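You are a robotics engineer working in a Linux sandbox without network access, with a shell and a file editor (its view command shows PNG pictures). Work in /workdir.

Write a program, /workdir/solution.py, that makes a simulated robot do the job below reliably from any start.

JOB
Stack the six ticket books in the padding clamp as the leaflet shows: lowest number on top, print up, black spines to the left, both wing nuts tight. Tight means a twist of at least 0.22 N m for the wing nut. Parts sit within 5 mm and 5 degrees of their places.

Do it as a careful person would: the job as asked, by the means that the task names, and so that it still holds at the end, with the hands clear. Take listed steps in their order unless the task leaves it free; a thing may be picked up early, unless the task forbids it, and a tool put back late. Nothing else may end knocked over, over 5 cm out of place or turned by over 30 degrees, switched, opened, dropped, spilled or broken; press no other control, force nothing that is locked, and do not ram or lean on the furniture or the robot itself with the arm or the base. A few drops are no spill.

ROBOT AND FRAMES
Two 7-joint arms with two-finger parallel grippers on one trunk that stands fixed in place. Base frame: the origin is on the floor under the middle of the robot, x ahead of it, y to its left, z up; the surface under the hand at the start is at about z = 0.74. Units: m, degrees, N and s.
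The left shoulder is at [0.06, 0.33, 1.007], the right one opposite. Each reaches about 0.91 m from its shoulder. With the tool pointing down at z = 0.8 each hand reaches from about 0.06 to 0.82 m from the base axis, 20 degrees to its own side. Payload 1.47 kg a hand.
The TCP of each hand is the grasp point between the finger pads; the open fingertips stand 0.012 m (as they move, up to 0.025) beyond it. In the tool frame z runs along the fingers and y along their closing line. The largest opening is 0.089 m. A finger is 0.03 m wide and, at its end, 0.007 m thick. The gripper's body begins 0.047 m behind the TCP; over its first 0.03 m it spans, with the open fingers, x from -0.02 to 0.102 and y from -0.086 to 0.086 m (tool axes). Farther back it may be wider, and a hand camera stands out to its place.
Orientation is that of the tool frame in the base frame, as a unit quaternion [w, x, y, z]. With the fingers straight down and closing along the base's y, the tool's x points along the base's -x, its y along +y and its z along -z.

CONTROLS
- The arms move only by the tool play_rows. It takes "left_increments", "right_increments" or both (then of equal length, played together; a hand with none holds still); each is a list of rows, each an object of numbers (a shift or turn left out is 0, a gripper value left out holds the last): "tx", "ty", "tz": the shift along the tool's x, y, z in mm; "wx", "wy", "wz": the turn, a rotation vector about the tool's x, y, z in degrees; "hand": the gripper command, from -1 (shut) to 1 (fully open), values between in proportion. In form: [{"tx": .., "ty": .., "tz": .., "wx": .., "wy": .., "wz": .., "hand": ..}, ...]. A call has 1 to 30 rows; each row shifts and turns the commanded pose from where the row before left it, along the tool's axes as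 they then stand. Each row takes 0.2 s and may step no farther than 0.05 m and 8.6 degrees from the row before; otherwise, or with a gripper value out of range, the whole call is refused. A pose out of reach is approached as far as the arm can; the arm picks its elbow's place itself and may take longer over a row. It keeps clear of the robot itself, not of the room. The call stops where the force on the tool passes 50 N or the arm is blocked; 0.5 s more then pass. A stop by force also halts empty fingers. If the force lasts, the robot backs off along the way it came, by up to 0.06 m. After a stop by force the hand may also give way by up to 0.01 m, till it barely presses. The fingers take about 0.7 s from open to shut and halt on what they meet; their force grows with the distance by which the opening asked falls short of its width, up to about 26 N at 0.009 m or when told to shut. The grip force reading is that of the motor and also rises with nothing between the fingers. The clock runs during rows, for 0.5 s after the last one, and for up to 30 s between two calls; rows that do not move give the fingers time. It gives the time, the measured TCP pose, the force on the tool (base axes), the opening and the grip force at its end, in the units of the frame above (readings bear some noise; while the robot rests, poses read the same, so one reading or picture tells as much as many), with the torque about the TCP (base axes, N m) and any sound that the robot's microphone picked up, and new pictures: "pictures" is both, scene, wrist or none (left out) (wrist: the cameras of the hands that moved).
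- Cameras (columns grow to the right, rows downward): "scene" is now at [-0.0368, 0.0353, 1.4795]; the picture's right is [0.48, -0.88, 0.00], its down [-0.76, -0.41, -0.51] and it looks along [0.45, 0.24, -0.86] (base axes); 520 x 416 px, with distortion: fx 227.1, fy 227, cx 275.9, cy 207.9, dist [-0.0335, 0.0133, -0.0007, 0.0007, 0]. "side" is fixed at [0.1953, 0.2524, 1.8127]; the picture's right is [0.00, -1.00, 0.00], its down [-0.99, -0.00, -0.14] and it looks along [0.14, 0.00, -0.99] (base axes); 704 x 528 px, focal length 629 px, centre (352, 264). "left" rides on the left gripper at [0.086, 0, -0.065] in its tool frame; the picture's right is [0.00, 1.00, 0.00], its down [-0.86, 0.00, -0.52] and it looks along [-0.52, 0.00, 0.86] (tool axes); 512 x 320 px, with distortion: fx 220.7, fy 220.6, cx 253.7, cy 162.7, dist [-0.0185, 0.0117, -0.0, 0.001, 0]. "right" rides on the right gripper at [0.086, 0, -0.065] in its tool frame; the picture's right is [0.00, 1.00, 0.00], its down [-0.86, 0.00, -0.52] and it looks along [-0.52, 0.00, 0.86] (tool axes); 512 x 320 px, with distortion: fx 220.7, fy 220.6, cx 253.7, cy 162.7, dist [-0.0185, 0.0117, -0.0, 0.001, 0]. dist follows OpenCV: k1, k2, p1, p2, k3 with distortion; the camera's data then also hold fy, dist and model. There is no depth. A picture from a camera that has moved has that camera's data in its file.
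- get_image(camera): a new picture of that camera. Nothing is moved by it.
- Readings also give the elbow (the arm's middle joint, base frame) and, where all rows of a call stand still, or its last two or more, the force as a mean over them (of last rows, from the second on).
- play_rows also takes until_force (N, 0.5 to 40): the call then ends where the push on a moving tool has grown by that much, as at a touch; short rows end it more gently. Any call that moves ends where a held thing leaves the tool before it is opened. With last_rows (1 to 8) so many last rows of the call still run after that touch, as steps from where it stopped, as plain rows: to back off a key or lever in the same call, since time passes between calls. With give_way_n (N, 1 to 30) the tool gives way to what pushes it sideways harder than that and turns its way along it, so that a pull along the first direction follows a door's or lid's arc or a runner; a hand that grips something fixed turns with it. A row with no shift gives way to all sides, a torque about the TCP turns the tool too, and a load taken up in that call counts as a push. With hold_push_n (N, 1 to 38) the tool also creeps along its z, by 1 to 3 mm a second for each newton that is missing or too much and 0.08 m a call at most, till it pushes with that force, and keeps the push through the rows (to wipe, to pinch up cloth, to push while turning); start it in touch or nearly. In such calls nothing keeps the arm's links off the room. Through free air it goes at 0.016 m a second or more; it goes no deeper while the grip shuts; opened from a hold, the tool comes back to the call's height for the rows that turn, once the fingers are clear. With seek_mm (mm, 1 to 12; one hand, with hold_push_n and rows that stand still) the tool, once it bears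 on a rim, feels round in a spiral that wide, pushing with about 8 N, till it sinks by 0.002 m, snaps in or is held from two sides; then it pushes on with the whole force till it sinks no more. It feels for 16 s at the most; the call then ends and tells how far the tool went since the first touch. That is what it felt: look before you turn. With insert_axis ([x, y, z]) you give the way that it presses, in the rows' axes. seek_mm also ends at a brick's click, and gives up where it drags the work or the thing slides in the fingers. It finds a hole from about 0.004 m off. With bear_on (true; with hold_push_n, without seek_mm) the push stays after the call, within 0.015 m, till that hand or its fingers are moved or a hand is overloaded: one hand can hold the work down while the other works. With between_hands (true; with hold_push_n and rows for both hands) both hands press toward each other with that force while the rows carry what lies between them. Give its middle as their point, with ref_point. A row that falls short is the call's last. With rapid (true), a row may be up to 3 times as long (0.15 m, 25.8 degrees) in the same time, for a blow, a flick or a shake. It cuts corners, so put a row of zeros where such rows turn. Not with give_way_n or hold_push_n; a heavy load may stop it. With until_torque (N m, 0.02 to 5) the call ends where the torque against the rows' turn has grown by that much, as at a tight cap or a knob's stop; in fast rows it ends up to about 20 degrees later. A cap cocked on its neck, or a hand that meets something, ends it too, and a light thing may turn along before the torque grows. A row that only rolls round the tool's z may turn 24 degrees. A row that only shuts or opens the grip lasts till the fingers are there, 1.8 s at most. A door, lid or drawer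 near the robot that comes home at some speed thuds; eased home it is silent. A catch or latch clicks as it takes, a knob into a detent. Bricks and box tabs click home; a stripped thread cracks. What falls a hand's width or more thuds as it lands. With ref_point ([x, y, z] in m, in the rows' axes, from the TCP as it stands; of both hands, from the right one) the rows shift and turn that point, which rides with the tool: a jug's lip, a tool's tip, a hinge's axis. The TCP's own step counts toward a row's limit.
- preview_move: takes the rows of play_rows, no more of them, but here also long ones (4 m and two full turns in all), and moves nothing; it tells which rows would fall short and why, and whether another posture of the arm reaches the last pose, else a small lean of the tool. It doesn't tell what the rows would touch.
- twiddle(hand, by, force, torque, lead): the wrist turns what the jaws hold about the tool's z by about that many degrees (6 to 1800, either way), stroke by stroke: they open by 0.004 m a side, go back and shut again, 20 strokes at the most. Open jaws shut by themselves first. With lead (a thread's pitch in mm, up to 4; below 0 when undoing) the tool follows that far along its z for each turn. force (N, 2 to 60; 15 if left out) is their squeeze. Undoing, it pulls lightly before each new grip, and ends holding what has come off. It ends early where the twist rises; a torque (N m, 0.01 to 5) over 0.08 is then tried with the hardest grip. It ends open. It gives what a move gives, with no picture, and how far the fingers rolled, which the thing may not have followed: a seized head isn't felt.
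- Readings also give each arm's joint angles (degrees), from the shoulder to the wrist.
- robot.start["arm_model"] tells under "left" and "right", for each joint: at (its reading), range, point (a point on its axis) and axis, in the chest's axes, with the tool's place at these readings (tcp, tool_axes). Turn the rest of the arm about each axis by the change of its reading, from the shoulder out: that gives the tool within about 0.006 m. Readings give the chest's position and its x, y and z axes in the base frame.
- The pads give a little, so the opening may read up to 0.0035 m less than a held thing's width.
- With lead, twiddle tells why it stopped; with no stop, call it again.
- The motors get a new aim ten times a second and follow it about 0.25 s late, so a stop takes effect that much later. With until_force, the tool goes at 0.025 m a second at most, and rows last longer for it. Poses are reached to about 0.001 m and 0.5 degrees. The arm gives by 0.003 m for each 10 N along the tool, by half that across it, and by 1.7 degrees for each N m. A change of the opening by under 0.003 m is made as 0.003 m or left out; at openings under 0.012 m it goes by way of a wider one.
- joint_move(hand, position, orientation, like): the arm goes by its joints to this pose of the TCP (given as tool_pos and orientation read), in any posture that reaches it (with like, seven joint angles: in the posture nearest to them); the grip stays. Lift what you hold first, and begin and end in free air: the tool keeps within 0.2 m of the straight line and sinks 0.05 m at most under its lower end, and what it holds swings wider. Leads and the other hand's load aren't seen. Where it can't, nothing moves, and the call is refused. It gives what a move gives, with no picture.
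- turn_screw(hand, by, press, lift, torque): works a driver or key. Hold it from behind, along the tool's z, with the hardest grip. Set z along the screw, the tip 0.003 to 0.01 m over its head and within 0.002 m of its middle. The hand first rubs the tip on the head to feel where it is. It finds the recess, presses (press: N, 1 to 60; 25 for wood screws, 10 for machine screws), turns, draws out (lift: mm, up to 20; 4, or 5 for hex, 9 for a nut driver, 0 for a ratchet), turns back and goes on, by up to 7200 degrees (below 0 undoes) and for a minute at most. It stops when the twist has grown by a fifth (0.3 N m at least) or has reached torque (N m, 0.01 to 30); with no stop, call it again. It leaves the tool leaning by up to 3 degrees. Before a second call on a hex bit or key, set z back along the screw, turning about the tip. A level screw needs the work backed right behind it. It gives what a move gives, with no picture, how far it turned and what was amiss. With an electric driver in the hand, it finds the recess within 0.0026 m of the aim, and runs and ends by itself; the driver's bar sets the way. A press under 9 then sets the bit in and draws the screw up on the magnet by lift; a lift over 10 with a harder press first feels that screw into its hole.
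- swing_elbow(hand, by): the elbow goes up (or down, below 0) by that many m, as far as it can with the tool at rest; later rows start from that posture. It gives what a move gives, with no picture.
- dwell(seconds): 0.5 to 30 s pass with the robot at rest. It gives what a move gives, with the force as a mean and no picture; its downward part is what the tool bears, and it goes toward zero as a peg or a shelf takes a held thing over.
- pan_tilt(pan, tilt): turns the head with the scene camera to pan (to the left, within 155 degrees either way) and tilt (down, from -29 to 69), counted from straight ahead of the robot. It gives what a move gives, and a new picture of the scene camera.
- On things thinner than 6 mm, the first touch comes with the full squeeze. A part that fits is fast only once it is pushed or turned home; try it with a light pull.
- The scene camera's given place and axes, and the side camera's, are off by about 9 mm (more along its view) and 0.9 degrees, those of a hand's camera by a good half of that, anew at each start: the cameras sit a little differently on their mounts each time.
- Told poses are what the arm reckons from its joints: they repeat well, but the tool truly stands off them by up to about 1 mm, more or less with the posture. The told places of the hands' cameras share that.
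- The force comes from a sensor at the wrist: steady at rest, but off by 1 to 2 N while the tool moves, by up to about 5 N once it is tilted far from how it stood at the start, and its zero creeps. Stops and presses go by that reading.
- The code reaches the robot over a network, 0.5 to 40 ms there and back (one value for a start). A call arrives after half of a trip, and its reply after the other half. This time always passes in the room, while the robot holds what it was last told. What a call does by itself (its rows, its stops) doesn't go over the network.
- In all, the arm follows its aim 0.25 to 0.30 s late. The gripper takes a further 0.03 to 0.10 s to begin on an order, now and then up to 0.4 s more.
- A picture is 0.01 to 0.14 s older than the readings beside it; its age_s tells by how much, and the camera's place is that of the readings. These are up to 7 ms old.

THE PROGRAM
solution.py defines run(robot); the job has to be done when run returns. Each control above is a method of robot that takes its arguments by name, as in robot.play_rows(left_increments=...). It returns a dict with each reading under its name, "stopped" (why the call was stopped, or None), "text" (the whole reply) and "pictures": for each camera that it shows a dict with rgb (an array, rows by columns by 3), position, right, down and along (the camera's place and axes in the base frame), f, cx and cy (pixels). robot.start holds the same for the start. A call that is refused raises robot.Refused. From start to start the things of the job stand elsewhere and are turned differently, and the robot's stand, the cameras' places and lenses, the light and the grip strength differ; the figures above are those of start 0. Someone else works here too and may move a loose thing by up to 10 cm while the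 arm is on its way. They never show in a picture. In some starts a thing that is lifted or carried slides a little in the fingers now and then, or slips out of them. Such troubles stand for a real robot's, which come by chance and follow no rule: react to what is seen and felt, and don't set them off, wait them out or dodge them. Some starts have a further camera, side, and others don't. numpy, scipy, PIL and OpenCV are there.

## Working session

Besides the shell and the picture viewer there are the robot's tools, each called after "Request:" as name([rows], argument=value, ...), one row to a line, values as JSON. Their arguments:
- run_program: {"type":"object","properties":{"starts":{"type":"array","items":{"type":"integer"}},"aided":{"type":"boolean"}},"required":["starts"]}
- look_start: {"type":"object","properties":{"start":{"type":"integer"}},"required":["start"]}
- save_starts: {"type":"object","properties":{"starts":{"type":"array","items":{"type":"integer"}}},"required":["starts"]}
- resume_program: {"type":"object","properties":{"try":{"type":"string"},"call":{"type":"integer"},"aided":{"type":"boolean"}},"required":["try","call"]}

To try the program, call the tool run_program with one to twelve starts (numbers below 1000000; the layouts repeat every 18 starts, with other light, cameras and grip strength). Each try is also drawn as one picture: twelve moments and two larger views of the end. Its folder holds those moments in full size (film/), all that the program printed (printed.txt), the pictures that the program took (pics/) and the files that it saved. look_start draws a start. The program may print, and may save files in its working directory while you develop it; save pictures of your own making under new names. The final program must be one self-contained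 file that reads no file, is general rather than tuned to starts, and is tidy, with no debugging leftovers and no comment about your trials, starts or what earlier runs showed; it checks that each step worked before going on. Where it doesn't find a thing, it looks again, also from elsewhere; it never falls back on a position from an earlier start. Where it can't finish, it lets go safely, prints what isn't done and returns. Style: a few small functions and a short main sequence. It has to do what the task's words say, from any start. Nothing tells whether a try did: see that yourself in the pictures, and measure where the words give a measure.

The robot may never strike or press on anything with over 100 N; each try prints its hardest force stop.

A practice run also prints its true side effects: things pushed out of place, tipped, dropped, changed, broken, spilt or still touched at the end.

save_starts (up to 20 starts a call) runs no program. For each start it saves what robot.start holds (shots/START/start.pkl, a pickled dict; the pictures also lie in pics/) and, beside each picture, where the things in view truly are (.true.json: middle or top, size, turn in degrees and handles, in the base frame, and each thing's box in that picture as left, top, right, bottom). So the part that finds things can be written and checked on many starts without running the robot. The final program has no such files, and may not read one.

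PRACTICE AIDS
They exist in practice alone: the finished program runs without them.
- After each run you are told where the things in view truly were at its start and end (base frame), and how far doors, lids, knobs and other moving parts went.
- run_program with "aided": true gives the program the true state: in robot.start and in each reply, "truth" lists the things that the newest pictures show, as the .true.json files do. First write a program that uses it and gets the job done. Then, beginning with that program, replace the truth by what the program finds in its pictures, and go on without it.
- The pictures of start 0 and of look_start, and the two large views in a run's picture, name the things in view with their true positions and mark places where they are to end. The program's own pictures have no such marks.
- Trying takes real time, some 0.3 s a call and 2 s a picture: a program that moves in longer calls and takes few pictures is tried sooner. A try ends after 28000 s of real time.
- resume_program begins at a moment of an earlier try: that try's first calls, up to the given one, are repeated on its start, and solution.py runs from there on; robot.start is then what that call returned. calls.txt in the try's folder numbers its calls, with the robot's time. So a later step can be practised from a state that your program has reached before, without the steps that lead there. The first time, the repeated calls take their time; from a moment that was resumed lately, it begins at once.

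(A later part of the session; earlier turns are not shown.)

```bash
cd /workdir && cat src/f_bench.py
```

```text
# ---------------------------------------------------------------- the work

CORE = (0.062, 0.15, 0.134)  # the guides and the stack between them
OVERVIEWS = ((-0.06, 0, 0, 28, 0.48), (-0.05, 0.22, 0, 28, 0.42), (-0.05, -0.22, 0, 28, 0.42),
             (0.06, 0, 90, 28, 0.42), (0.06, 0, -90, 28, 0.42), (-0.16, 0, 0, 20, 0.5))
TIGHT = 0.36


class Bench:
    """The two arms and what is known of the things before them."""

    def __init__(self, robot):
        self.robot, self.arms, self.active = robot, [Arm(robot, side) for side in ("left", "right")], None
        self.clamp, self.mat, self.holder, self.items = None, None, None, []

    def use(self, arm):
        """Takes the other arm out of this one's way."""
        if arm is not self.active:
            next(other for other in self.arms if other is not arm).park()
            self.active = arm
        return arm

    def look_from(self, arm, T):
        self.use(arm).travel(T, OPEN)
        return arm.look()

    def overviews(self, centre, first=0):
        """Views of the mat around centre, one after another."""
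        for x, y, *how in np.roll(OVERVIEWS, -first, axis=0):
            target = apply(centre, [x, y, 0.012])
            yield self.look_from(self.arms[int(target[1] < 0)], vantage(target, *how))

    def obstacles(self, but=np.zeros(3)):
        """Boxes around the things on the mat, but for those around that point."""
        boxes = [(self.clamp, size) for size in (BASE.size, CORE, (0.04, 0.256, ROD_TOP + 0.012))]
        boxes += [(self.holder, HOLDER.size)] if self.holder is not None else []
        boxes += [(item.T, item.kind.size) for item in self.items]
        return [box for box in boxes if outside(but, *box) > 0]

    def hindrance(self, tool, opening, boxes):
        """The hand's crowding, and some more where it comes into the slope of the leaflet behind the mat."""
        slope = self.mat @ pose([0.175, 0, 0], turn(Y, 36)) @ pose(0.2 * X)
        return crowding(tool, opening, boxes) + min(0.8, crowding(tool, opening, [(slope, (0.4, 0.6, 0.4))]))

    def views_around(self, arms, target, aways, leans):
        """Views of target from these distances, from sides as different as there is room for."""
        def cost(arm, tool):
            alike = sum(np.exp(-norm(rotvec(view.tool[:3, :3].T @ tool[:3, :3])) / 60) for view in views)
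            return arm.effort(tool) + self.hindrance(tool, OPEN, self.obstacles(target)) + 3 * alike + (arm is not self.active)

        views = []
        for away in aways:
            options = [(arm, vantage(target, yaw, lean, away)) for arm in arms for yaw in range(0, 360, 30) for lean in leans]
            views.append(self.look_from(*min(options, key=lambda option: cost(*option))))
        return views

    def survey(self):
        """Finds the clamp and the mat, and measures on the clamp how each hand's camera is mounted."""
        head = self.robot.start["pictures"]["scene"]
        gaze = np.add(head["position"], np.multiply(head["along"], (TABLE - head["position"][2]) / head["along"][2]))
        for view in self.overviews(pose(gaze + 0.05 * X)):
            clamps, mats = find_slabs(view, BASE, MAT_TOP), find_slabs(view, MAT, TABLE, least=0.08)
            if clamps and mats:
                break
        else:
            raise Trouble("the clamp is not to be seen")
        self.clamp, self.mat = clamps[0], mats[0]
        for arm in self.arms:
            views = self.views_around([arm], apply(self.clamp, 0.05 * UP), (0.3, 0.3, 0.42, 0.3), (0, 25, 50))
            starts = [shifted(self.clamp, shift) for shift in 0.008 * np.array([0 * X, X, -X, Y, -Y])]
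            arm.mount, self.clamp, score = max((calibrate(views, start) for start in starts), key=lambda found: found[2])
            if score < 0.5:
                raise Trouble(f"the {arm.side} camera's views of the clamp don't agree")

    def sight_clamp(self, view):
        """Measures the clamp's pose anew."""
        view = view.without([block(self.clamp @ pose(PLATE * UP), np.subtract(CORE, PLATE * UP))])
        clamp, score = fit([view], CLAMP_EDGES, self.clamp, FLAT, (5, 3, 2, 2))
        if score < 0.4:
            clamp, score = best_fit([view], CLAMP_EDGES, [clamp] + outlines(view, BASE, MAT_TOP), FLAT)
        if score > 0.4:
            self.clamp = clamp
        return score > 0.4

    def near_mat(self, margin):
        """The region of the grid up to that far beyond the mat's edges."""
        return outside(GRID, self.mat @ pose(-UP), np.add(MAT.size, 2 * UP)) < margin

    def spot_guides(self, view):
        holders = find_slabs(view, HOLDER, MAT_TOP, self.near_mat(-0.003), 0.1)
        if not holders:
            return []
        view, = self.views_around(self.arms, apply(holders[0], 0.07 * UP), [0.3], [28])
        self.holder, guides = find_guides(view, [fit([view], HOLDER.edges, T, FLAT)[0] for T in holders])
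        return [Item(GUIDE, T, [view]) for T in guides]

    def spot_slabs(self, view, kind, level, number):
        """The flat parts of a kind on the mat, else on the stack. Books are read from near, the likeliest by colour first."""
        on_stack = outside(GRID + (MAT_TOP + 0.05) * UP, self.clamp, np.add(CORE, 0.06)) < 0
        stacked = [Item(kind, T, [view]) for T in find_slabs(view, kind, level, on_stack)]
        items = [item for item in self.items if item.kind is kind]
        if kind is not BOOK:
            return items or stacked
        for item in sorted(items + stacked, key=lambda item: -view.at(view.painted([NUMBERS[number]]), face(kind, item.T)).mean()):
            views = [view] + self.views_around(self.arms, apply(item.T, [0, 0.02, 0.016]), [0.2], [15])
            T = fit(views, kind.edges, item.T, LOOSE)[0]
            if read_number(views[1], T) == number:
                return [Item(kind, settled(T, kind), views)]
        return []

    def spot_small(self, view, kind):
        """The first of what seem to be collars or nuts that proves to be one from near."""
        view = view.without(block(*box, 0.004) for box in self.obstacles())
        weight = 0.5 * self.near_mat(0.02) + 0.5 * self.near_mat(0.12)
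        spots = {other.name: [GRID[cell] + MAT_TOP * UP for cell in peaks_of(signs(view, other) * weight, 0.12)]
                 for other in (COLLAR, NUT)}
        self.items += [Item(NUT, pose(spot), []) for spot in spots[NUT.name][:2]]
        for spot in spots[kind.name][:5]:
            views = self.views_around(self.arms, spot + 0.004 * UP, (0.26, 0.19, 0.16), [0])
            T, score = find_attitude(views, kind, spot + 0.002 * UP)
            if score > 0.47:
                return [Item(kind, settled(T, kind), views)]
        return []

    def find(self, kind, level, number, first):
        """The loose parts of a kind, and the overview in which they showed."""
        for view in self.overviews(self.mat, first):
            self.sight_clamp(view)
            self.mat = fit([view], MAT.edges, self.mat, FLAT)[0]
            around = view.without([block(self.clamp, CORE)])
            self.items = [Item(other, T, [view]) for other in (BOARD, BOOK, BAR) if kind not in (COLLAR, NUT)
                          for T in find_slabs(around, other, MAT_TOP, self.near_mat(0.15))]
            items = (self.spot_guides(view) if kind is GUIDE else self.spot_small(view, kind) if kind in (COLLAR, NUT)
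                     else self.spot_slabs(view, kind, level, number))
            if items:
                return items, view
        raise Trouble("it is not to be seen")

    def options(self, item, places):
        """Every plan for bringing the item to one of the places."""
        kind, boxes = item.kind, self.obstacles(middle(item.kind, item.T))
        for pinch, tool, overlap in grasps(kind, item.T, self.mat):
            held = inv(tool) @ item.T
            cost = self.hindrance(tool, pinch.opening, boxes) + 10 * np.exp(min(-overlap / 0.0007, 12))
            for arm in self.arms:
                taking = cost + arm.effort(tool) + 0.05 * (arm is not self.active)
                yield Plan(taking + 1.3 + landing(kind, pinch, held)[0], arm, item, pinch, held, None)
                for goal in (place @ pose(R=turn(UP, yaw)) for place in places for yaw in kind.turns if pinch.final):
                    yield Plan(taking + arm.effort(self.clamp @ goal @ inv(held)), arm, item, pinch, held, goal)

    def choose(self, items, places, whim):
        """The best plan that the arm can follow; whim lets chance have a say."""
        plans = [plan for item in items for plan in self.options(item, places) if plan.cost < 300]
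        for plan in sorted(plans, key=lambda plan: plan.cost + whim * RANDOM.random())[:40]:
            ends = [plan.item.T] + ([] if plan.goal is None else [self.clamp @ plan.goal])
            if all(self.use(plan.arm).can_reach(T @ inv(plan.held)) for T in ends):
                return plan
        raise Trouble("the hand can't get at it")

    def take(self, plan):
        """Looks once more from just above, and takes the part."""
        arm, (kind, T, views), pinch = plan.arm, plan.item, plan.pinch
        self.use(arm).travel(T @ inv(plan.held) @ pose(-0.06 * UP), pinch.opening)
        view = arm.look()
        seen, score = fit([view], kind.edges, settled(fit([*views, view], kind.edges, T, LOOSE)[0], kind), FLAT, (4, 3, 2, 2))
        if score < 0.4 or norm(middle(kind, seen) - middle(kind, T)) > 0.012:
            raise Trouble("it is not where it was")
        tool = clear_of_mat(seen @ inv(plan.held), pinch, self.mat)
        arm.move(tool @ pose(-0.03 * UP))
        if arm.feel(tool, 4) > 0.005:
            raise Trouble("something is in the fingers' way")
        held = inv(arm.pose) @ seen
        arm.grip(0)
        if abs(arm.opening + 0.0015 - pinch.width) > 0.004:
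            raise Trouble("the fingers missed it")
        arm.held, arm.source = held, seen

    def let_go(self):
        """Puts back what the hand still holds, opens it and raises it."""
        arm = self.active
        if arm.held is not None and arm.opening > 0.002:
            tool = arm.source @ inv(arm.held)
            arm.move(arm.aloft(arm.aim), arm.aloft(tool), shifted(tool, 0.03 * UP))
            arm.feel(tool)
        arm.release(min(max(arm.opening + 0.01, 0.04), OPEN))
        arm.move(arm.aloft(arm.aim))

    def set_aside(self, plan, view):
        """Sets the held part down, as level as can be, on a bare spot of the mat."""
        def cost(T):
            tool, footprint = T @ inv(held), block(pose(T[:3, 3]), kind.size, 0.025, 0.012)
            bare = view.at(view.painted(["mat"]), (footprint * [1, 1, 0] + MAT_TOP * UP)[None]).mean()
            return (arm.effort(tool) + self.hindrance(tool, pinch.opening, boxes) + 20 * (1 - bare)
                    + 5 * abs(distance(T, self.clamp) - 0.2))

        arm, kind, pinch, held = plan.arm, plan.item.kind, plan.pinch, plan.arm.held
        boxes, lean = self.obstacles(middle(kind, plan.item.T)), landing(kind, pinch, held)[1]
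        turned = [pose(R=down(yaw, lean) @ held[:3, :3]) for yaw in ((90, -90, 0) if kind in (COLLAR, NUT) else (90, -90))]
        spots = apply(self.mat, box_points([-0.11, -0.33, MAT.size[2]], [0.11, 0.33, MAT.size[2]], 0.03)[::2])
        lowest = (np.r_[apply(held, kind.edges[:, 0]), finger(pinch.width)] - held[:3, 3]) @ down(0, lean)[2]
        tool = min((shifted(T, spot - lowest.min() * UP) for T in turned for spot in spots), key=cost) @ inv(held)
        arm.travel(shifted(tool, 0.02 * UP))
        arm.feel(shifted(tool, -0.001 * UP), 2.5)
        arm.release(pinch.opening)
        arm.move(arm.aim @ pose(-0.04 * UP))

    def insert(self, plan, goal):
        """Looks how the part sits in the hand and lowers it to goal; where it catches at the top, feels round."""
        arm, kind = plan.arm, plan.item.kind
        depth = MAT_TOP + (PLATE if kind is GUIDE else CORE[2] if kind in (BOARD, BOOK) else ROD_TOP) - goal[2, 3]
        for _ in range(6):
            arm.travel(arm.aloft(goal @ inv(arm.held)))
            held, score = find_in_hand(arm.look(), kind, arm.held)
            arm.held = held if score > 0.3 else arm.held
            slid = depth > 0.04 and norm((arm.held - plan.held)[:2, 3]) > 0.0025
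            if slid or arm.opening < plan.pinch.width / 2 or angle(arm.held[:3, 2], -UP) > (25 if kind is GUIDE else 8):
                raise Trouble("it has slid in the fingers")
            tool = shifted(goal, -0.002 * UP) @ inv(arm.held)
            arm.move(shifted(tool, (depth + 0.008) * UP))
            if arm.feel(tool, 2, 0.001) > max(0.005, depth - 0.002):
                arm.seek(4)
            left = arm.pose[2, 3] - tool[2, 3]
            if left < 0.005:
                if kind is GUIDE:
                    arm.move(shifted(tool, left * UP))
                return
        raise Trouble("it doesn't go in")

    def push_home(self, arm, level):
        """Pushes the top layer back against the guides with the outside of a finger."""
        x, y, _ = apply(inv(self.clamp), arm.aim[:3, 3])
        height = level + 0.003 + fingertip(0.06)
        before, behind = (shifted(arm.aim, self.clamp[:3, :3] @ [end - x, 0, height - arm.aim[2, 3]]) for end in (-0.085, -0.072))
        arm.move(shifted(arm.aim, 0.025 * UP), shifted(before, 0.022 * UP), before, step=0.02)
        arm.feel(behind, 6)
        arm.move(before)

    def put(self, plan):
        """Puts the held part in its place. Low in the clamp, the camera only clears the guides with a layer set forward."""
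        arm, goal, layer = plan.arm, self.clamp @ plan.goal, plan.item.kind in (BOARD, BOOK)
        low = layer and goal[2, 3] < 0.81
        self.insert(plan, shifted(goal, -(0.01 if low else 0.002 * layer) * self.clamp[:3, 0]))
        arm.release(plan.pinch.opening)
        if low:
            self.push_home(arm, goal[2, 3])

    def check(self, plan):
        """Looks whether the part sits in its place."""
        arm, kind, goal = plan.arm, plan.item.kind, self.clamp @ plan.goal
        for yaw in (yaw_and_lean(arm.aim)[0], 0):
            view = self.look_from(arm, arm.aloft(vantage(middle(kind, goal), yaw, 0, 0.2)))
            T, score = fit([view], kind.edges, goal, FLAT)
            if score > 0.45 and distance(T, goal) < 0.004 and (kind is NUT or angle(T[:3, 0], goal[:3, 0]) < 4):
                return
        raise Trouble("it doesn't sit in its place")

    def install(self, kind, places, number=None):
        """Brings a part of this kind to each of the places, given in the clamp's frame."""
        failures = 0
        for _ in range(16 * len(places)):
            try:
                items, view = self.find(kind, MAT_TOP + places[0][2, 3], number, failures // 2)
                plan = self.choose(items, places, 0.3 * failures)
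                if plan.goal is None:
                    self.take(plan)
                    self.set_aside(plan, view)
                    continue
                yaw = yaw_and_lean(self.clamp @ plan.goal @ inv(plan.held))[0]
                if not self.sight_clamp(self.look_from(plan.arm, vantage(apply(self.clamp, 0.07 * UP), yaw, 0, 0.29))):
                    raise Trouble("the clamp is not where it was")
                self.take(plan)
                self.put(plan)
                self.check(plan)
                places, failures = [place for place in places if distance(place, plan.goal) > 0.01], 0
                if not places:
                    return
            except Trouble as trouble:
                print(f"Trouble with the {kind.name}: {trouble}.")
                failures += 1
                self.let_go()
                if failures > 7:
                    break
        raise Trouble(f"the {kind.name} could not be put in its place")

    def wind(self, arm, nut, strokes):
        """Turns a nut down by that many half turns at most, with the fingers astride its wings. True once it is tight."""
        centre = nut[:3, 3] + (0.0135 + fingertip(0.012)) * UP
        end = arm.bearing(pose(centre, down(0))) - 100
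        start = end + 170 + wrap(heading(nut[:3, 0]) - end - 170, 180)
        arm.travel(pose(centre + 0.015 * UP, down(start)), 0.05)
        for stroke in range(strokes):
            if stroke:
                start = end + 180
                arm.roll(arm.yaw - start)
            arm.move(pose(centre - stroke * PITCH / 2 * UP, down(start)))
            zero = arm.get("torque")[2]
            arm.grip(0.012)
            stopped = not arm.roll(start - end + 16, until_torque=0.12)
            for _ in range(20 * stopped):
                if arm.get("torque")[2] - zero < TIGHT:
                    arm.roll(1.5)
            twist = arm.get("torque")[2] - zero
            arm.grip(0.05)
            if stopped:
                break
        return twist >= TIGHT

    def tighten(self, seats):
        """Runs the nuts down by turns, to keep the bar level, till both hold the twist."""
        arm = min(self.arms, key=lambda arm: max(arm.effort(self.clamp @ seat @ pose(R=down(0))) for seat in seats))
        tight = []
        for seat in list(seats) * 15:
            view = self.look_from(arm, vantage(apply(self.clamp @ seat, 0.01 * UP), 0, 0, 0.18))
            starts = [self.clamp @ seat @ pose(rise * UP, turn(UP, yaw)) for rise in (0.001, 0.005) for yaw in range(0, 180, 20)]
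            nut, score = best_fit([view], NUT.edges, starts, (0.0005, 0.0005, 0.003, 0.01, 0.01, 0.2), (4, 3, 2, 2))
            if score < 0.35:
                raise Trouble("a wing nut is not on its rod")
            rise = nut[2, 3] - (self.clamp @ seat)[2, 3]
            tight.append(self.wind(arm, nut, int(np.clip(rise / (PITCH / 2), 1, 6))) and rise < 0.003)
            if tight[-2:] == [True, True]:
                return
        raise Trouble("the wing nuts don't get tight")


def steps():
    """The leaflet's steps: each kind of part with its places in the clamp's frame."""
    yield GUIDE, [pose([*SOCKET * [1, side], PLATE - PEG], turn(UP, yaw)) for side, yaw in ((1, 0), (-1, -90))]
    level = PLATE
    for kind, number in [(BOARD, None), *((BOOK, number) for number in sorted(NUMBERS, reverse=True)), (BOARD, None), (BAR, None)]:
        yield kind, [pose(level * UP)], number
        level += kind.size[2]
    yield COLLAR, [pose([0, y, level]) for y in (ROD_Y, -ROD_Y)]
    yield NUT, [pose([0, y, ROD_TOP - 0.005]) for y in (ROD_Y, -ROD_Y)]


def run(robot):
    bench, left = Bench(robot), list(steps())
    try:
        bench.survey()
        while left:
            bench.install(*left[0])
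            left.pop(0)
        bench.tighten([pose([0, y, SEAT]) for y in (ROD_Y, -ROD_Y)])
        print("The books are stacked in the clamp and both wing nuts are tight.")
    except (Trouble, robot.Refused) as trouble:
        print(f"Stopped: {trouble}. Not done: {', '.join([step[0].name for step in left] + ['tightening the nuts'])}.")
        bench.let_go()
    bench.active.park()
```

```bash
cd /workdir && cat src/b_vision.py src/c_parts.py
```

```text
# ---------------------------------------------------------------- pictures

CELL = 0.003
GRID = np.stack(np.meshgrid(np.arange(0.1, 0.9, CELL), np.arange(-0.7, 0.9, CELL), [0.0], indexing="ij"), -1)[:, :, 0]


def sample(image, pixels, method=cv2.INTER_CUBIC):
    return cv2.remap(image, pixels.astype(np.float32), None, method)


def blur(image, sigma):
    return cv2.GaussianBlur(image, (0, 0), sigma)


def relative_colours(image):
    """Two colour ratios and the brightness, as logarithms, less the mat's: that takes out the light and the cast."""
    red, green, blue = np.moveaxis(np.log(image + 10), -1, 0)
    colours, mat = np.stack([red - green, green - blue, 0.3 * green], -1), np.array([0.03, 0.13, 1.49])
    for radius in (0.14, 0.1, 0.06):
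        near = norm(colours - mat, axis=-1) < radius
        mat = np.median(colours[near], axis=0) if near.any() else mat
    return (colours - mat).astype(np.float32)


def colour_gap(colours, glare, shade):
    """How far the colours are from the line between glare and shade."""
    offset, line = colours - glare, shade - glare
    return norm(offset - np.clip(offset @ line / (line @ line), 0, 1)[..., None] * line, axis=-1)


class View:
    """A hand camera's picture, placed by the tool's pose and the camera's measured mount."""

    def __init__(self, picture, arm):
        self.image = blur(picture["rgb"].astype(np.float32), 0.7)
        self.focal, self.centre = np.array([picture["f"], picture["fy"]]), np.array([picture["cx"], picture["cy"]])
        self.distortion = picture["dist"]
        axes = np.c_[picture["right"], picture["down"], picture["along"]] @ CAMERA[:3, :3].T
        self.tool = pose(arm.get("tool_pos"), Rotation.from_matrix(axes).as_matrix())
        self.camera = self.tool @ arm.mount
        self.colours = relative_colours(self.image)
        self.gaps = {name: colour_gap(self.colours, *np.float32(tint)) for name, tint in TINTS.items()}
        self.least_gap = np.minimum(np.min(list(self.gaps.values()), axis=0), 0.12)
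        self.free = np.pad(np.ones(np.subtract(self.image.shape[:2], 8), np.uint8), 4)
        self.free = self.without(apply(self.tool, (finger(arm.opening) + link) * [1, side, 1])
                                 for side in (1, -1) for link in ([0, 0, 0], [0, 0.012, -0.025])).free

    def pixels(self, local):
        """Where points, given in the camera's frame, show in the picture."""
        k1, k2, p1, p2, _ = self.distortion
        xy = local[..., :2] / np.maximum(local[..., 2:], 1e-3)
        r2 = np.minimum((xy ** 2).sum(-1, keepdims=True), 4)
        gain = 1 + k1 * r2 + k2 * r2 ** 2 + 2 * (xy @ [p2, p1])[..., None]
        return (xy * gain + r2 * [p2, p1]) * self.focal + self.centre

    def project(self, points):
        return self.pixels(apply(inv(self.camera), points))

    def without(self, bodies):
        """This view, less the parts that the bodies cover; each is given by its corners."""
        view = copy.copy(self)
        view.free = self.free.copy()
        for points in bodies:
            cv2.fillConvexPoly(view.free, cv2.convexHull(self.project(points).clip(-3000, 3000).astype(np.int32)), 0)
        return view

    def at(self, image, points):
        """The values of an image the size of this picture at rows of points; zero where they are hidden."""
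        return sample(image * self.free, self.project(points), cv2.INTER_LINEAR)

    def painted(self, colours):
        """The image of where, of all known colours, one of these is the nearest."""
        return (np.min([self.gaps[colour] for colour in colours], axis=0) <= self.least_gap).astype(np.float32)

    def brass(self):
        """The image of where there is brass."""
        warmth, yellowness = self.colours[..., 0], self.colours[..., 1]
        return ((yellowness - warmth > 0.15) & (warmth > 0.03) & (yellowness > 0.25)).astype(np.float32)

    def contrast(self):
        """The image of the edges' strength, from 0 to 1."""
        slope = norm(np.dstack([cv2.Sobel(self.image, -1, 1, 0), cv2.Sobel(self.image, -1, 0, 1)]), axis=-1)
        return np.clip(slope / 48 - 0.17, 0, 1)

    def find_edges(self, edges, local, reach):
        """The edges that show with the model at local, where the picture has them, their normals and weights."""
        points = apply(local, edges[:, 0])
        facing = np.einsum("nkj,nj->nk", edges[:, 2:] @ local[:3, :3].T, points) < 0
        pixels = self.pixels(points)
        shown = facing.all(1) & (sample(self.free, pixels[None], cv2.INTER_NEAREST)[0] > 0)
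        if not shown.any():
            return np.zeros((0, 3)), np.zeros((0, 2)), np.zeros((0, 2)), np.zeros(0)
        edges, pixels = edges[shown], pixels[shown]
        normals = unit(self.pixels(apply(local, edges[:, 0] + 1e-4 * edges[:, 1])) - pixels)[:, ::-1] * [1, -1]
        steps = np.arange(-reach - 1, reach + 1.1, 0.5)
        profile = sample(self.image, pixels[:, None] + steps[:, None] * normals[:, None])
        slope = norm(profile[:, 2:] - profile[:, :-2], axis=2)
        before, middle, after, steps = slope[:, :-2], slope[:, 1:-1], slope[:, 2:], steps[2:-2]
        peaks = middle * (middle > before) * (middle >= after)
        best = np.arange(len(peaks)), np.argmax(np.sqrt(peaks) * np.exp(-(steps / reach) ** 2), 1)
        offset = steps[best[1]] + 0.25 * ((before - after) / np.minimum(before + after - 2 * middle, -1e-6))[best]
        return edges[:, 0], pixels + offset[:, None] * normals, normals, np.minimum(peaks[best] / 10, 1) ** 2


def align(views, edges, locate, spread, reaches):
    """Fits the values that locate turns into the model's pose in each camera. Gives them and the share that fits."""
    def misses(values):
        return np.concatenate([((view.pixels(apply(local, points)) - pixels) * normals).sum(1)
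                               for view, local, (points, pixels, normals, _) in zip(views, locate(values), found)])

    values = np.zeros(len(spread))
    for reach in reaches:
        found = [view.find_edges(edges, local, reach) for view, local in zip(views, locate(values))]
        weights, miss = np.concatenate([f[3] for f in found]), misses(values)
        slopes = np.stack([misses(values + 1e-3 * change) - miss for change in np.diag(spread)], 1) * 1e3
        step = np.zeros(len(spread))
        for _ in range(4):
            weighted = slopes.T * weights / (1 + ((miss + slopes @ step) / (reach / 4)) ** 2)
            step = -np.linalg.solve(weighted @ slopes + np.eye(len(spread)), weighted @ miss + values / spread)
        values = values + step * spread
    return values, (weights * np.exp(-misses(values) ** 2)).sum() / max(len(weights), 30)


def fit(views, edges, T, spread, reaches=(8, 5, 3, 2, 2)):
    """The pose near T at which the edges match the views, and the share of them that do."""
    cameras = [inv(view.camera) for view in views]
    values, score = align(views, edges, lambda v: [c @ nudged(T, v) for c in cameras], np.array(spread), reaches)
    return nudged(T, values), score


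def best_fit(views, edges, starts, spread, reaches=(8, 5, 3, 2, 2)):
    return max((fit(views, edges, T, spread, reaches) for T in starts), key=lambda found: found[1])


def peaks_of(plan, least):
    """Where on the grid the plan peaks at that value or more, the highest first."""
    peaks = np.argwhere((plan == cv2.dilate(plan, np.ones((15, 15)))) & (plan >= least))
    return sorted(map(tuple, peaks), key=lambda cell: -plan[cell])


def rectangles(plan, size, count):
    """Poses on the grid of rectangles that the plan fills, with little of it around; the best first."""
    steps = CELL * np.arange(-int(size[1] / 2 / CELL) - 8, int(size[1] / 2 / CELL) + 9)
    offsets = np.stack(np.meshgrid(steps, steps, [0.0], indexing="ij"), -1)[:, :, 0]
    yaws, scores = range(-90, 90, 5), []
    for yaw in yaws:
        beyond = (np.abs(offsets @ turn(UP, yaw))[..., :2] - np.divide(size[:2], 2)).max(-1)
        inner, border = beyond < 0, (beyond > 0.003) & (beyond < 0.012)
        scores.append(cv2.filter2D(plan, -1, inner / inner.sum() - border / border.sum(), borderType=cv2.BORDER_CONSTANT))
    best = np.argmax(scores, axis=0)
    return [pose(GRID[cell], turn(UP, yaws[best[cell]])) for cell in peaks_of(blur(np.max(scores, axis=0), 1), 0.2)[:count]]


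# ---------------------------------------------------------------- the parts

def rectangle(x, y):
    return np.array([[x, y], [-x, y], [-x, -y], [x, -y]]) / 2


def circle(diameter):
    angles = np.radians(np.arange(0, 360, 15))
    return np.c_[np.cos(angles), np.sin(angles)] * diameter / 2 * 1.008


def edge(a, b, faces, gap):
    """Samples of the edge from a to b: place, direction and two normals that must face the camera."""
    count = max(1, round(norm(b - a) / gap))
    return [[a + (b - a) * (k + 0.5) / count, unit(b - a), *faces] for k in range(count)]


def sides(polygon, z):
    corners = np.c_[polygon, np.full(len(polygon), z)]
    return zip(corners, np.roll(corners, -1, axis=0))


def mark(polygon, z, facing=UP, gap=0.003):
    """The edges of a hole or a print in a flat face."""
    return np.array([s for a, b in sides(polygon, z) for s in edge(a, b, (facing, facing), gap)])


def prism(polygon, low, high, gap=0.003):
    """The edges of an upright prism over an anticlockwise polygon."""
    samples = [*mark(polygon, high, UP, gap), *mark(polygon, low, -UP, gap)]
    normals = [unit(np.cross(b - a, UP)) for a, b in sides(polygon, low)]
    for (a, b), normal, before in zip(sides(polygon, low), normals, np.roll(normals, 1, axis=0)):
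        rise = (high - low) * UP
        samples += edge(a, b, (UP, normal), gap) + edge(a + rise, b + rise, (-UP, normal), gap)
        samples += edge(a, a + rise, (normal, -before), gap) + edge(a, a + rise, (-normal, before), gap)
    return np.array(samples)


def ring(diameter, bore, height):
    return np.r_[prism(circle(diameter), 0, height), mark(circle(bore), height), mark(circle(bore), 0, -UP)]


def placed(T, edges):
    return np.concatenate([apply(T, edges[:, :1]), edges[:, 1:] @ T[:3, :3].T], axis=1)


TINTS = {  # each colour in glare and in shade, as relative_colours gives it
    "mat": [(0, -0.015, 0.04), (0, 0.03, -0.08)], "black": [(0.03, -0.03, -0.17), (0, -0.05, -0.45)],
    "wood": [(0.16, 0.1, -0.02), (0.24, 0.25, -0.12)], "tan": [(0.05, 0.14, 0.13), (0.16, 0.26, 0.09)],
    "base": [(-0.1, 0.03, 0.07), (-0.32, 0.23, -0.03)], "red": [(0.5, 0.02, -0.03), (0.95, 0.1, -0.18)],
    "orange": [(0.15, 0.31, 0.09), (0.32, 0.55, 0.05)], "blue": [(-0.11, -0.15, 0.15), (-0.2, -0.23, 0.09)],
    "green": [(-0.12, 0.11, 0.14), (-0.2, 0.24, 0.11)], "pink": [(0.11, -0.13, 0.12), (0.29, -0.13, 0.08)],
    "yellow": [(0, 0.13, 0.15), (0.08, 0.75, 0.11)], "white": [(0.02, 0, 0.14), (0, -0.1, 0.16)]}
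NUMBERS = {"0001": "white", "0101": "yellow", "0201": "pink", "0301": "green", "0401": "blue", "0501": "orange"}
PAPERS = ["tan", *NUMBERS.values()]
TABLE, MAT_TOP = 0.74, 0.752
PLATE, SEAT, ROD_TOP, ROD_Y, PEG, SPINE, PITCH = 0.022, 0.162, 0.173, 0.108, 0.013, 0.013, 0.00125
SOCKET = np.array([0.028, 0.0725])
ANGLE_BAR = np.array([[1.5, 1.5], [-20, 1.5], [-20, -1.5], [-1.5, -1.5], [-1.5, -20], [1.5, -20]]) / 1000
WING = np.array([[8.5, 3.5], [17.5, 9], [20, 16.3], [18, 20.7], [13.2, 21.2], [7.7, 12.5]]) / 1000

# A way to hold a part: the point midway between the fingers, the tool's yaw, the part's width there, how far the
# fingertips go beyond that point, and whether the part can be put in the clamp when held so.
Pinch = namedtuple("Pinch", "centre yaw width bite final")
Pinch.opening = property(lambda pinch: min(pinch.width + 0.016, 0.06))
# turns: the turns about its upright axis with which a part fits its place equally well.
Kind = namedtuple("Kind", "name colours size edges pinches turns", defaults=((), (0,)))


def slab(name, colours, size, marks=(), offset=0.0, turns=(0, 180)):
    """A flat part, held across at offset from its middle towards the hand's camera, or else further out."""
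    width, length, height = size
    pinches = [Pinch((0, side * along, height / 2), side * 90, width, height / 2 - 0.002, along == offset)
               for side in (1, -1) for along in (offset, 0.035, -0.035)]
    edges = [prism(rectangle(width, length), 0, height)] + [mark(polygon, height) for polygon in marks]
    return Kind(name, colours, size, np.concatenate(edges), pinches, turns)


MAT = slab("mat", ["mat"], (0.31, 0.78, MAT_TOP - TABLE))
HOLDER = slab("guides' holder", ["wood"], (0.048, 0.14, 0.018))
BASE = slab("clamp", ["base"], (0.104, 0.256, PLATE), [rectangle(0.01, 0.01) + SOCKET * [1, side] for side in (1, -1)])
CLAMP_EDGES = np.concatenate([BASE.edges] + [mark(circle(0.007) + [0, y], ROD_TOP) for y in (ROD_Y, -ROD_Y)])
BOARD = slab("pressing board", PAPERS, (0.052, 0.14, 0.012), offset=-0.009)
BOOK = slab("ticket book", PAPERS, (0.052, 0.14, 0.016), [rectangle(0.052, SPINE) + [0, 0.0635]], -0.009, (0,))
BAR = slab("top bar", ["red"], (0.028, 0.248, 0.012), [circle(0.01) + [0, y] for y in (ROD_Y, -ROD_Y)], 0.03)
GUIDE = Kind("corner guide", None, (0.04, 0.04, 0.125),
             np.concatenate([prism(ANGLE_BAR, PEG, 0.125, 0.006), mark(ANGLE_BAR, 0.125, UP, 0.002),
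                             prism(rectangle(0.009, 0.009), 0, PEG)]),
             [Pinch((-0.00925, -0.00925, 0.111), yaw, 0.0215, 0.012, True) for yaw in (0, 90)])
COLLAR = Kind("collar", None, (0.024, 0.024, 0.008), ring(0.024, 0.009, 0.008),
              [Pinch((0, 0, 0.004), yaw, 0.024, 0.005, True) for yaw in range(0, 360, 15)], range(0, 360, 60))
NUT = Kind("wing nut", None, (0.04, 0.04, 0.021),
           np.concatenate([ring(0.018, 0.008, 0.012)] + [
               placed(pose(R=turn(UP, yaw) @ turn(X, 90)), prism(WING, -0.00175, 0.00175, 0.002)) for yaw in (0, 180)]),
           [Pinch((0, 0, 0.006), yaw, 0.018, 0.004, True) for yaw in (0, 180)]
           + [Pinch((0, 0, 0.016), yaw, 0.04, 0.012, False) for yaw in (90, -90)], range(0, 360, 60))
```

```bash
cd /workdir && cat src/d_find.py src/e_plan.py src/zz_hooks.py; cat build.py; cat tmp/lg.sh tmp/sum.py tmp/show.py tmp/ed.py
```

```text
# ---------------------------------------------------------------- finding the parts

FLAT = (0.005, 0.005, 1e-5, 1e-5, 1e-5, 0.05)  # how far a fit may stray along and about a part's axes
LOOSE = (0.008, 0.008, 0.004, 0.1, 0.1, 0.1)
RANDOM = np.random.default_rng(0)


def face(kind, T):
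    """A row of points all over the top of a flat part at T."""
    width, length, height = kind.size
    return apply(T, box_points([-0.42 * width, -0.48 * length, height], [0.42 * width, 0.48 * length, height], length / 45))[None]


def likeness(view, kind, T):
    """How much the top of a flat part at T looks like its kind: by its colour, and by its print or the lack of it."""
    top = face(kind, T)
    top = top[view.at(np.float32(1), top) > 0.99][None]
    if top.shape[1] < 150:
        return 0
    share, brightness = view.at(view.painted(kind.colours), top).mean(), view.at(view.colours[..., 2], top)[0]
    if kind is not BOOK:
        return share ** 2 * np.exp(-(kind is BOARD) * (brightness.std() / 0.04) ** 2)
    x, y, _ = apply(inv(T), top[0]).T
    ink = (y > kind.size[1] / 2 - SPINE) + 0.6 * ((abs(x - 0.011) < 0.0075) & (abs(y + 0.023) < 0.04))
    return 1.6 * np.sqrt(share) * max(0, unit(ink.mean() - ink) @ unit(brightness - brightness.mean())) ** 2


def outlines(view, kind, height, region=True):
    """Rough poses at that height, within a region of the grid, of patches with a flat part's colour and size."""
    plan = view.at(view.painted(kind.colours), GRID + (height + kind.size[2]) * UP) * region
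    return [shifted(T, height * UP) for T in rectangles(plan, kind.size, 2 + 2 * len(kind.colours))]


def find_slabs(view, kind, height, region=True, least=0.3):
    """The poses of the flat parts of a kind that lie at that height, the best match first."""
    found = []
    for rough in outlines(view, kind, height, region):
        fits = [fit([view], kind.edges, rough @ pose(R=turn(UP, yaw)) @ pose([x, y, 0]), FLAT, (6, 4, 3, 2, 2))
                for yaw in ((0, 180) if kind is BOOK else (0,))
                for x, y in ((0, 0), (0, 0.007), (0, 0.013), (0.005, 0), (-0.005, 0))]
        found.append(max(((score * likeness(view, kind, T), T) for T, score in fits), key=lambda pair: pair[0]))
    return [T for score, T in sorted(found, key=lambda pair: -pair[0]) if score > least]


def read_number(view, T):
    """The number on the stub of the book at T, or None if it can't be read."""
    def match(number):
        sheet = Image.new("L", (240, 90))
        ImageDraw.Draw(sheet).text((5, 5), number, 255, ImageFont.load_default(60), stroke_width=2)
        lettering = blur(np.pad(np.float32(sheet.crop(sheet.getbbox()).resize((70, 23))), 2), 1)
        return cv2.matchTemplate(ink, lettering, cv2.TM_CCOEFF_NORMED).max()

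    stub = np.stack(np.meshgrid(np.arange(-0.024, 0.024, 0.0005), np.arange(0.052, 0.032, -0.0005), BOOK.size[2]), -1)
    ink = -sample(view.image[..., 1], view.project(apply(T, stub[:, :, 0])))
    number = max(NUMBERS, key=match)
    return number if match(number) > 0.5 else None


def find_guides(view, holders):
    """The one of these holder poses that has guides standing in it, and the guides' poses."""
    def guide_in(socket):
        starts = [socket @ pose(R=turn(UP, yaw)) for yaw in range(0, 360, 90)]
        return best_fit([view], GUIDE.edges, starts, (0.002, 0.002, 0.0005, 0.02, 0.02, 0.15), (5, 3, 2, 2, 2))

    found = [[guide_in(holder @ pose([0, y, 0.005])) for y in (0.035, -0.035)] for holder in holders]
    best = np.argmax([first[1] + second[1] for first, second in found])
    return holders[best], [T for T, score in found[best] if score > 0.45]


def signs(view, kind):
    """A plan of where a nut seems to lie, by its brass, or a collar, as a spot on mat or wood unlike all round it."""
    def around(image, cells):
        return blur(view.at(image, points), cells)

    points = GRID + MAT_TOP * UP
    if kind is NUT:
        return around(view.brass(), 3)
    plan = sample(np.log(view.image + 10), view.project(points), cv2.INTER_LINEAR)
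    ring_cells = np.round(9 * turn(UP * np.arange(48)[:, None], 7.5)[:, 0, :2]).astype(int)
    unlike = np.min([norm(plan - np.roll(plan, cell, (0, 1)), axis=-1) for cell in ring_cells], axis=0)
    ground = around(view.painted(["mat", "wood"]), 7) / (around(np.float32(1), 7) + 0.01)
    return 5 * blur(unlike * (view.at(np.float32(1), points) > 0.99), 2) * ground * (around(view.brass(), 3) < 0.1)


def find_attitude(views, kind, near, count=200):
    """The pose of a collar or a nut, however it lies, from close views, and how well it fits."""
    def cover(R, p):
        points = outline @ R.transpose(0, 2, 1) + p[:, None]
        return sum(sample(cue, view.project(points), cv2.INTER_LINEAR).mean(1) for view, cue in zip(views, cues))

    def refined(starts, reach):
        return best_fit(views, edges, starts, [0.003] * 3 + [0.3] * 3, (reach, 3, 2, 2, 2))

    middle = pose(kind.size[2] / 2 * UP)
    edges = placed(inv(middle), kind.edges)
    outline = RANDOM.permutation(np.unique(edges[:, 0].round(4), axis=0))[:90]
    cues = [blur(view.brass(), 1) if kind is NUT else blur(view.contrast(), 1.5) for view in views]
    R = Rotation.from_euler("ZYZ", RANDOM.uniform(0, 2 * np.pi, (count, 3))).as_matrix()
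    p = RANDOM.normal(near, 0.005, (count, 3))
    for size in np.geomspace(1, 0.15, 60):
        new_R, new_p = R @ turn(RANDOM.normal(0, 23, (count, 3)), size), RANDOM.normal(p, 0.003 * size)
        better = cover(new_R, new_p) > cover(R, p)
        R[better], p[better] = new_R[better], new_p[better]
    T, _ = refined(map(pose, p, R), 5)
    T, score = refined([T] + [nudged(T, change) for change in RANDOM.normal(0, [0.001] * 3 + [0.3] * 3, (count // 2, 6))], 2)
    T = T @ pose(R=turn(X, 180 * (kind is COLLAR and T[2, 2] < 0))) @ inv(middle)
    points = apply(T, kind.edges[:, 0])
    brassy = np.mean([view.at(view.brass(), points[None]) for view in views]) > 0.3
    return T, score * (brassy == (kind is NUT) and points[:, 2].min() > TABLE - 0.004)


def settled(T, kind):
    """T put level, if it is nearly so."""
    if angle(T[:3, 2], UP) > 5:
        return T
    middle = pose(kind.size[2] / 2 * UP)
    return pose((T @ middle)[:3, 3], swing(T[:3, 2], UP) @ T[:3, :3]) @ inv(middle)


def calibrate(views, start):
    """The camera's mount and the clamp's pose that best explain these views of the clamp, and how well."""
    def locate(values):
        mount, clamp = nudged(CAMERA, values[:6]), nudged(start, values[6:12])
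        return [inv(view.tool @ mount) @ shifted(clamp, error) for view, error in zip(views, values[12:].reshape(-1, 3))]

    spread = np.r_[0.004, 0.004, 0.007, [0.01] * 3, np.multiply(FLAT, 2), [0.0003] * 3 * len(views)]
    values, score = align(views, CLAMP_EDGES, locate, spread, (14, 10, 7, 5, 3, 2, 2))
    return nudged(CAMERA, values[:6]), nudged(start, values[6:12]), score


def find_in_hand(view, kind, expected):
    """The pose of a held part in the tool's frame; it may have slid or tipped between the pads."""
    slides = [pose([x, 0, z], turn(Y, tip)) for x, z, tip in
              ((0, 0, 0), (0.008, 0, 0), (-0.008, 0, 0), (0, 0.006, 0), (0, 0, 10), (0, 0, -10))]
    T, score = best_fit([view], placed(expected, kind.edges), [view.tool @ slide for slide in slides],
                        (0.005, 0.0003, 0.002, 0.004, 0.1, 0.004), (12, 8, 5, 3, 2, 2))
    return inv(view.tool) @ T @ expected, score


# ---------------------------------------------------------------- choosing a grasp

LEANS = range(-30, 61, 15)
Item = namedtuple("Item", "kind T views")
# held: the part's pose in the tool's frame. goal: its pose in the clamp's frame, or None to set it down for a new grip.
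Plan = namedtuple("Plan", "cost arm item pinch held goal")


def middle(kind, T):
    return apply(T, kind.size[2] / 2 * UP)


def crowding(tool, opening, boxes):
    """Near zero if the hand has room between the boxes; it grows steeply as it comes to touch one."""
    return np.exp(min(-clearance(apply(tool, hand(opening)), boxes) / 0.0015, 12))


def clear_of_mat(tool, pinch, mat):
    """The tool drawn back along its axis till the fingers clear the mat and the table."""
    side = np.r_[finger(pinch.width), finger(pinch.opening)]
    points = apply(tool, np.r_[side, side * [1, -1, 1]])
    over_mat = (abs(apply(inv(mat), points)[:, :2]) < np.divide(MAT.size[:2], 2) + 0.002).all(1)
    return tool @ pose(max(0, (np.where(over_mat, MAT_TOP, TABLE) + 0.0003 - points[:, 2]).max()) / tool[2, 2] * UP)


def grasps(kind, T, mat):
    """The pinches that the hand can lean to for the part at T, with the tool's pose and how far the pads overlap."""
    for pinch in kind.pinches:
        square = T @ pose(pinch.centre, down(pinch.yaw))
        frames = [square]
        if kind in (COLLAR, NUT) and abs(square[2, 1]) < 0.5:
            frames += [pose(square[:3, 3], down(heading(square[:3, 1]) + 90, lean)) @ pose(slide * X)
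                       for lean in LEANS[:5] for slide in (0, 0.007, -0.007, 0.011, -0.011)]
        for frame in frames:
            if frame[2, 2] < -0.85 and abs(frame[2, 1]) < 0.42:
                tool = clear_of_mat(frame @ pose((pinch.bite - fingertip(pinch.width)) * UP), pinch, mat)
                x, _, z = apply(inv(tool) @ square, np.outer([0.5, -0.5], pinch.width * Y)).T
                final = pinch.final and angle(frame[:3, 2], square[:3, 2]) < 3
                yield pinch._replace(final=final), tool, min(fingertip(pinch.width) - z.max(), 0.015 - abs(x).max())


def landing(kind, pinch, held):
    """How badly a held part lands when it is set down at the best lean of the tool, and that lean."""
    def badness(up):
        drop = (apply(held, kind.edges[:, 0]) @ up).min() - (finger(pinch.width) @ up).min()
        return angle(held[:3, 2], up) / 30 + max(0, drop) / 0.02

    return min((badness(down(0, lean)[2]), lean) for lean in LEANS)


# ================================================================ DEV HOOKS
import pickle, base64, os, time, traceback
np.set_printoptions(precision=1, suppress=True, linewidth=200)
_S = dict(calls=0, t=0.0, views=0, tag='')
def _log(*a):
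    with open('log.txt', 'a') as f: print(f"{_S['calls']:4d} {_S['t']:6.1f}", *a, file=f)
def _p(T):
    return f"({T[0,3]*1e3:.1f} {T[1,3]*1e3:.1f} {T[2,3]*1e3:.1f} y{heading(T[:3,0]):.1f} t{angle(T[:3,2],UP):.1f})"
class _Proxy:
    def __init__(self, robot): self._r, self.start, self.Refused = robot, robot.start, robot.Refused
    def __getattr__(self, name):
        f = getattr(self._r, name)
        def g(**k):
            r = f(**k); _S['calls'] += 1; _S['t'] = r.get('time', _S['t'])
            side = 'left' if 'left_increments' in k else 'right'
            if name == 'play_rows' and (r['stopped'] or r.get('sound')):
                _log('     STOP', side, str(r['stopped'])[:110], r.get('sound') or '', r[side + '_tool_pos'], 'F', r[side + '_wrist_force'], 'w', r[side + '_width'])
            if name == 'play_rows' and 'seek_mm' in k: _log('     seek', r[side + '_tool_pos'], [l[:200] for l in r['text'].split('\n') if not l.startswith(('left_', 'right_', 'chest', 'time', 'head'))])
            return r
        return g
def _wrap(owner, name, after=None, before=None):
    f = owner[name] if isinstance(owner, dict) else getattr(owner, name)
    def g(*a, **k):
        if before: before(*a, **k)
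        r = f(*a, **k)
        if after: after(r, *a, **k)
        return r
    owner.__setitem__(name, g) if isinstance(owner, dict) else setattr(owner, name, g)
_look = Arm.look
def _look2(arm):
    pic = arm.robot.get_image(camera=arm.side)["pictures"][arm.side]; _S['views'] += 1
    import sys
    tag = '/'.join(sys._getframe(k).f_code.co_name for k in range(2, 5) if sys._getframe(k).f_code.co_name not in ('g', 'look_from'))
    d = dict(pic=dict(pic, rgb=cv2.imencode('.png', pic['rgb'])[1]), tcp=arm.get('tool_pos'), width=arm.opening, mount=arm.mount, side=arm.side, n=_S['views'], tag=tag, call=_S['calls'])
    with open('views.pks', 'ab') as f: pickle.dump(d, f)
    v = View(pic, arm); v.n = _S['views']
    _log(f"   view {v.n} {tag} {arm.side} yaw {yaw_and_lean(arm.pose)[0]:.0f} lean {norm(yaw_and_lean(arm.pose)[1]):.0f}", arm.pose[:3, 3] * 1e3, 'J', np.round(arm.get('joint angles')).astype(int))
    return v
Arm.look = _look2
def _fitlog(r, views, edges, *a, **k):
    import sys
    who = sys._getframe(2).f_code.co_name
    if who in ('take', 'check', 'sight_clamp', 'tighten', 'guide_in', 'guides', 'straighten'): _log(f"      fit {who} {_p(r[0])} {r[1]:.2f}")
G = globals()
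_wrap(G, 'fit', _fitlog); _wrap(G, 'best_fit', _fitlog)
_wrap(G, 'calibrate', lambda r, *a: _log('      calib', (r[0] - CAMERA)[:3, 3] * 1e3, _p(r[1]), f'{r[2]:.2f}'))
_wrap(G, 'find_in_hand', lambda r, v, kind, e: _log('      in hand', (r[0] - e)[:3, 3] * 1e3, rotvec(r[0][:3, :3] @ e[:3, :3].T), f'{r[1]:.2f}'))
_wrap(G, 'find_attitude', lambda r, v, kind, *a: _log('      attitude', kind.name, _p(r[0]), f'{r[1]:.2f}'))
_wrap(G, 'read_number', lambda r, v, T: _log('      read', r, _p(T)))
_wrap(Arm, 'feel', lambda r, arm, *a: _log(f'      feel left {r*1e3:.1f}', arm.pose[:3, 3] * 1e3, 'F', arm.get('wrist_force')))
_wrap(Arm, 'grip', lambda r, arm, o: o == 0 and _log('      grip', arm.opening, 'F', arm.get('wrist_force')))
_wrap(Arm, 'can_reach', lambda r, arm, T: r or _log('      cannot reach', arm.side, _p(T)))
_wrap(Bench, 'choose', lambda p, *a: _log(f"  plan {p.item.kind.name} {p.arm.side} cost {p.cost:.2f} at {_p(p.item.T)} tool {_p(p.item.T @ inv(p.held))} w{p.pinch.width} ->", 'ASIDE' if p.goal is None else _p(p.goal)))
_wrap(Bench, 'find', lambda r, b, *a: _log('  items', ' '.join(i.kind.name.split()[0] + _p(i.T) for i in b.items)))
_wrap(Bench, 'wind', lambda r, b, arm, nut, n: _log('  wind', n, r, 'yaw', round(arm.yaw)))
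_wrap(Arm, 'roll', lambda r, arm, d, **k: (abs(d) < 3 or k) and _log(f'      roll {d:.0f}', r, arm.get('torque'), arm.get('wrist_force'), arm.opening))
def _state(b, *a):
    name = a[0].name + ' ' + (len(a) > 2 and a[2] or '') if hasattr(a[0], 'name') else 'tighten'
    _log('STEP', name)
    st = dict(bench={k: v for k, v in b.__dict__.items() if k not in ('robot', 'arms', 'active', 'items')}, active=b.arms.index(b.active), S=dict(_S), name=name,
              arms=[{k: (v if k != 'reading' else {q: w for q, w in v.items() if q not in ('pictures', 'truth')}) for k, v in a.__dict__.items() if k != 'robot'} for a in b.arms])
    with open('states.pks', 'ab') as f: pickle.dump(st, f)
_wrap(Bench, 'install', before=_state); _wrap(Bench, 'tighten', before=_state)
_print = print
def print(*a, **k):
    if 'file' not in k: _log('PRINT', *a); a = (f"[{_S['calls']}]",) + tuple(str(x)[:150] for x in a)
    _print(*a, **k)
_run, _steps = run, steps
def run(robot):
    global steps
    if globals().get('_RESUME'):
        st, index = pickle.loads(base64.b64decode(_RESUME))
        def init(b, robot):
            b.robot, b.items, b.arms = robot, [], []
            b.__dict__.update(st['bench'])
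            for d in st['arms']:
                a = Arm.__new__(Arm); a.held = None; a.__dict__.update(d); a.robot = robot; b.arms.append(a)
            b.active = b.arms[st['active']]
        Bench.__init__, Bench.survey = init, lambda b: None
        _S.update(st['S']); steps = lambda: list(_steps())[index:]
    t0 = time.time()
    exec(globals().get('_EXTRA', ''), globals())
    try: _run(_Proxy(robot))
    except Exception: _log(traceback.format_exc()); _print(traceback.format_exc()[-700:])
    _print(f"sim {_S['t']:.0f}s calls {_S['calls']} views {_S['views']} real {time.time()-t0:.0f}s cpu {time.process_time():.0f}s")
"""python build.py final | dev [resume RUN INDEX] [extra FILE]"""
import sys,glob,pickle,base64
src=''.join(open(f).read() for f in sorted(glob.glob('/workdir/src/[a-z]_*.py')))
a=sys.argv[1:]
def loadall(f):
    out=[]; f=open(f,'rb')
    while True:
        try: out.append(pickle.load(f))
        except EOFError: return out
if a[0]=='dev':
    src+=open('/workdir/src/zz_hooks.py').read()
    if 'resume' in a:
        k=a.index('resume'); run,index=a[k+1],int(a[k+2]); S=loadall(f'/workdir/runs/{run}/states.pks'); st=S[int(a[k+3]) if len(a)>k+3 and a[k+3].isdigit() else index]
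        src+=f"_RESUME={base64.b64encode(pickle.dumps((st,index)))!r}\n"; print('resume',st['name'],'at call',st['S']['calls'],'t',st['S']['t'])
    if 'extra' in a: src+=f"_EXTRA={open(a[a.index('extra')+1]).read()!r}\n"
open('/workdir/solution.py','w').write(src); compile(src,'s','exec'); print(len(src.split('\n')),'lines')
#!/bin/bash
# lg.sh RUN from to : compact log
awk -v a=$2 -v b=$3 '$1>=a && $1<=b' /workdir/runs/$1/log.txt | grep -v "guide_in\|fit sight_clamp\|as much as was asked\|overviews/\|calib" | sed 's/ J \[.*//; s/; the commanded pose[^[]*//; s/   */ /g' | cut -c1-${4:-200}
import sys,re,glob
# per step: in-hand shift, score, and how far was left after each lowering
for d in sorted(glob.glob(f'/workdir/runs/{sys.argv[1]}_start*'),key=lambda s:int(s.split('start')[1])):
    o=''; h=None; want=sys.argv[2].split(',') if len(sys.argv)>2 else None; on=True
    for l in open(d+'/log.txt'):
        w=l.split()
        if ' STEP ' in l:
            on=want is None or any(k in l for k in want); o+=on*f"\n   {w[4] if w[3] in('corner','top','wing','pressing') else w[3]}:"
        if not on: continue
        if 'in hand' in l:
            v=[float(x) for x in re.findall(r'-?\d+\.\d*',l[18:])]; h=1; o+=f" h({v[0]:.1f},{v[2]:.1f},{v[4]:.1f}°|{v[6]:.2f})"
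        elif 'feel left' in l and h: o+=f" {w[4]}"
        elif ' seek ' in l: o+=' SEEK'
        elif 'fit check' in l: o+=f" ck{w[-1]}"; h=None
        elif 'PRINT' in l: o+=' !'+' '.join(w[5:])[-28:]+'!'; h=None
        elif 'ASIDE' in l: o+=' aside'
    print(d.split('/')[-1],o if want is None or len(want)>1 else o.replace('\n',' '))
from dev import *
r=Run(sys.argv[1]); ns=list(map(int,sys.argv[2:])); ims=[]
for n in ns:
    im=r.rgb(n)[:,:,::-1].copy(); cv2.putText(im,f"{n} {r.D[n]['tag'][:30]}",(4,14),0,.45,(0,255,255),1); ims.append(im)
mont(ims,'tmp/a.png',2 if len(ns)<=4 else 3,1.5 if len(ns)<=4 else 1)
def sub(f,a,b):
    f='/workdir/src/'+f; s=open(f).read(); assert s.count(a)==1,(f,a,s.count(a)); open(f,'w').write(s.replace(a,b))
def cut(f,a,b,new):
    f='/workdir/src/'+f; s=open(f).read(); assert s.count(a)==1,(f,a,s.count(a)); i=s.index(a); j=s.index(b,i+len(a)) if b else len(s); open(f,'w').write(s[:i]+new+s[j:])
```

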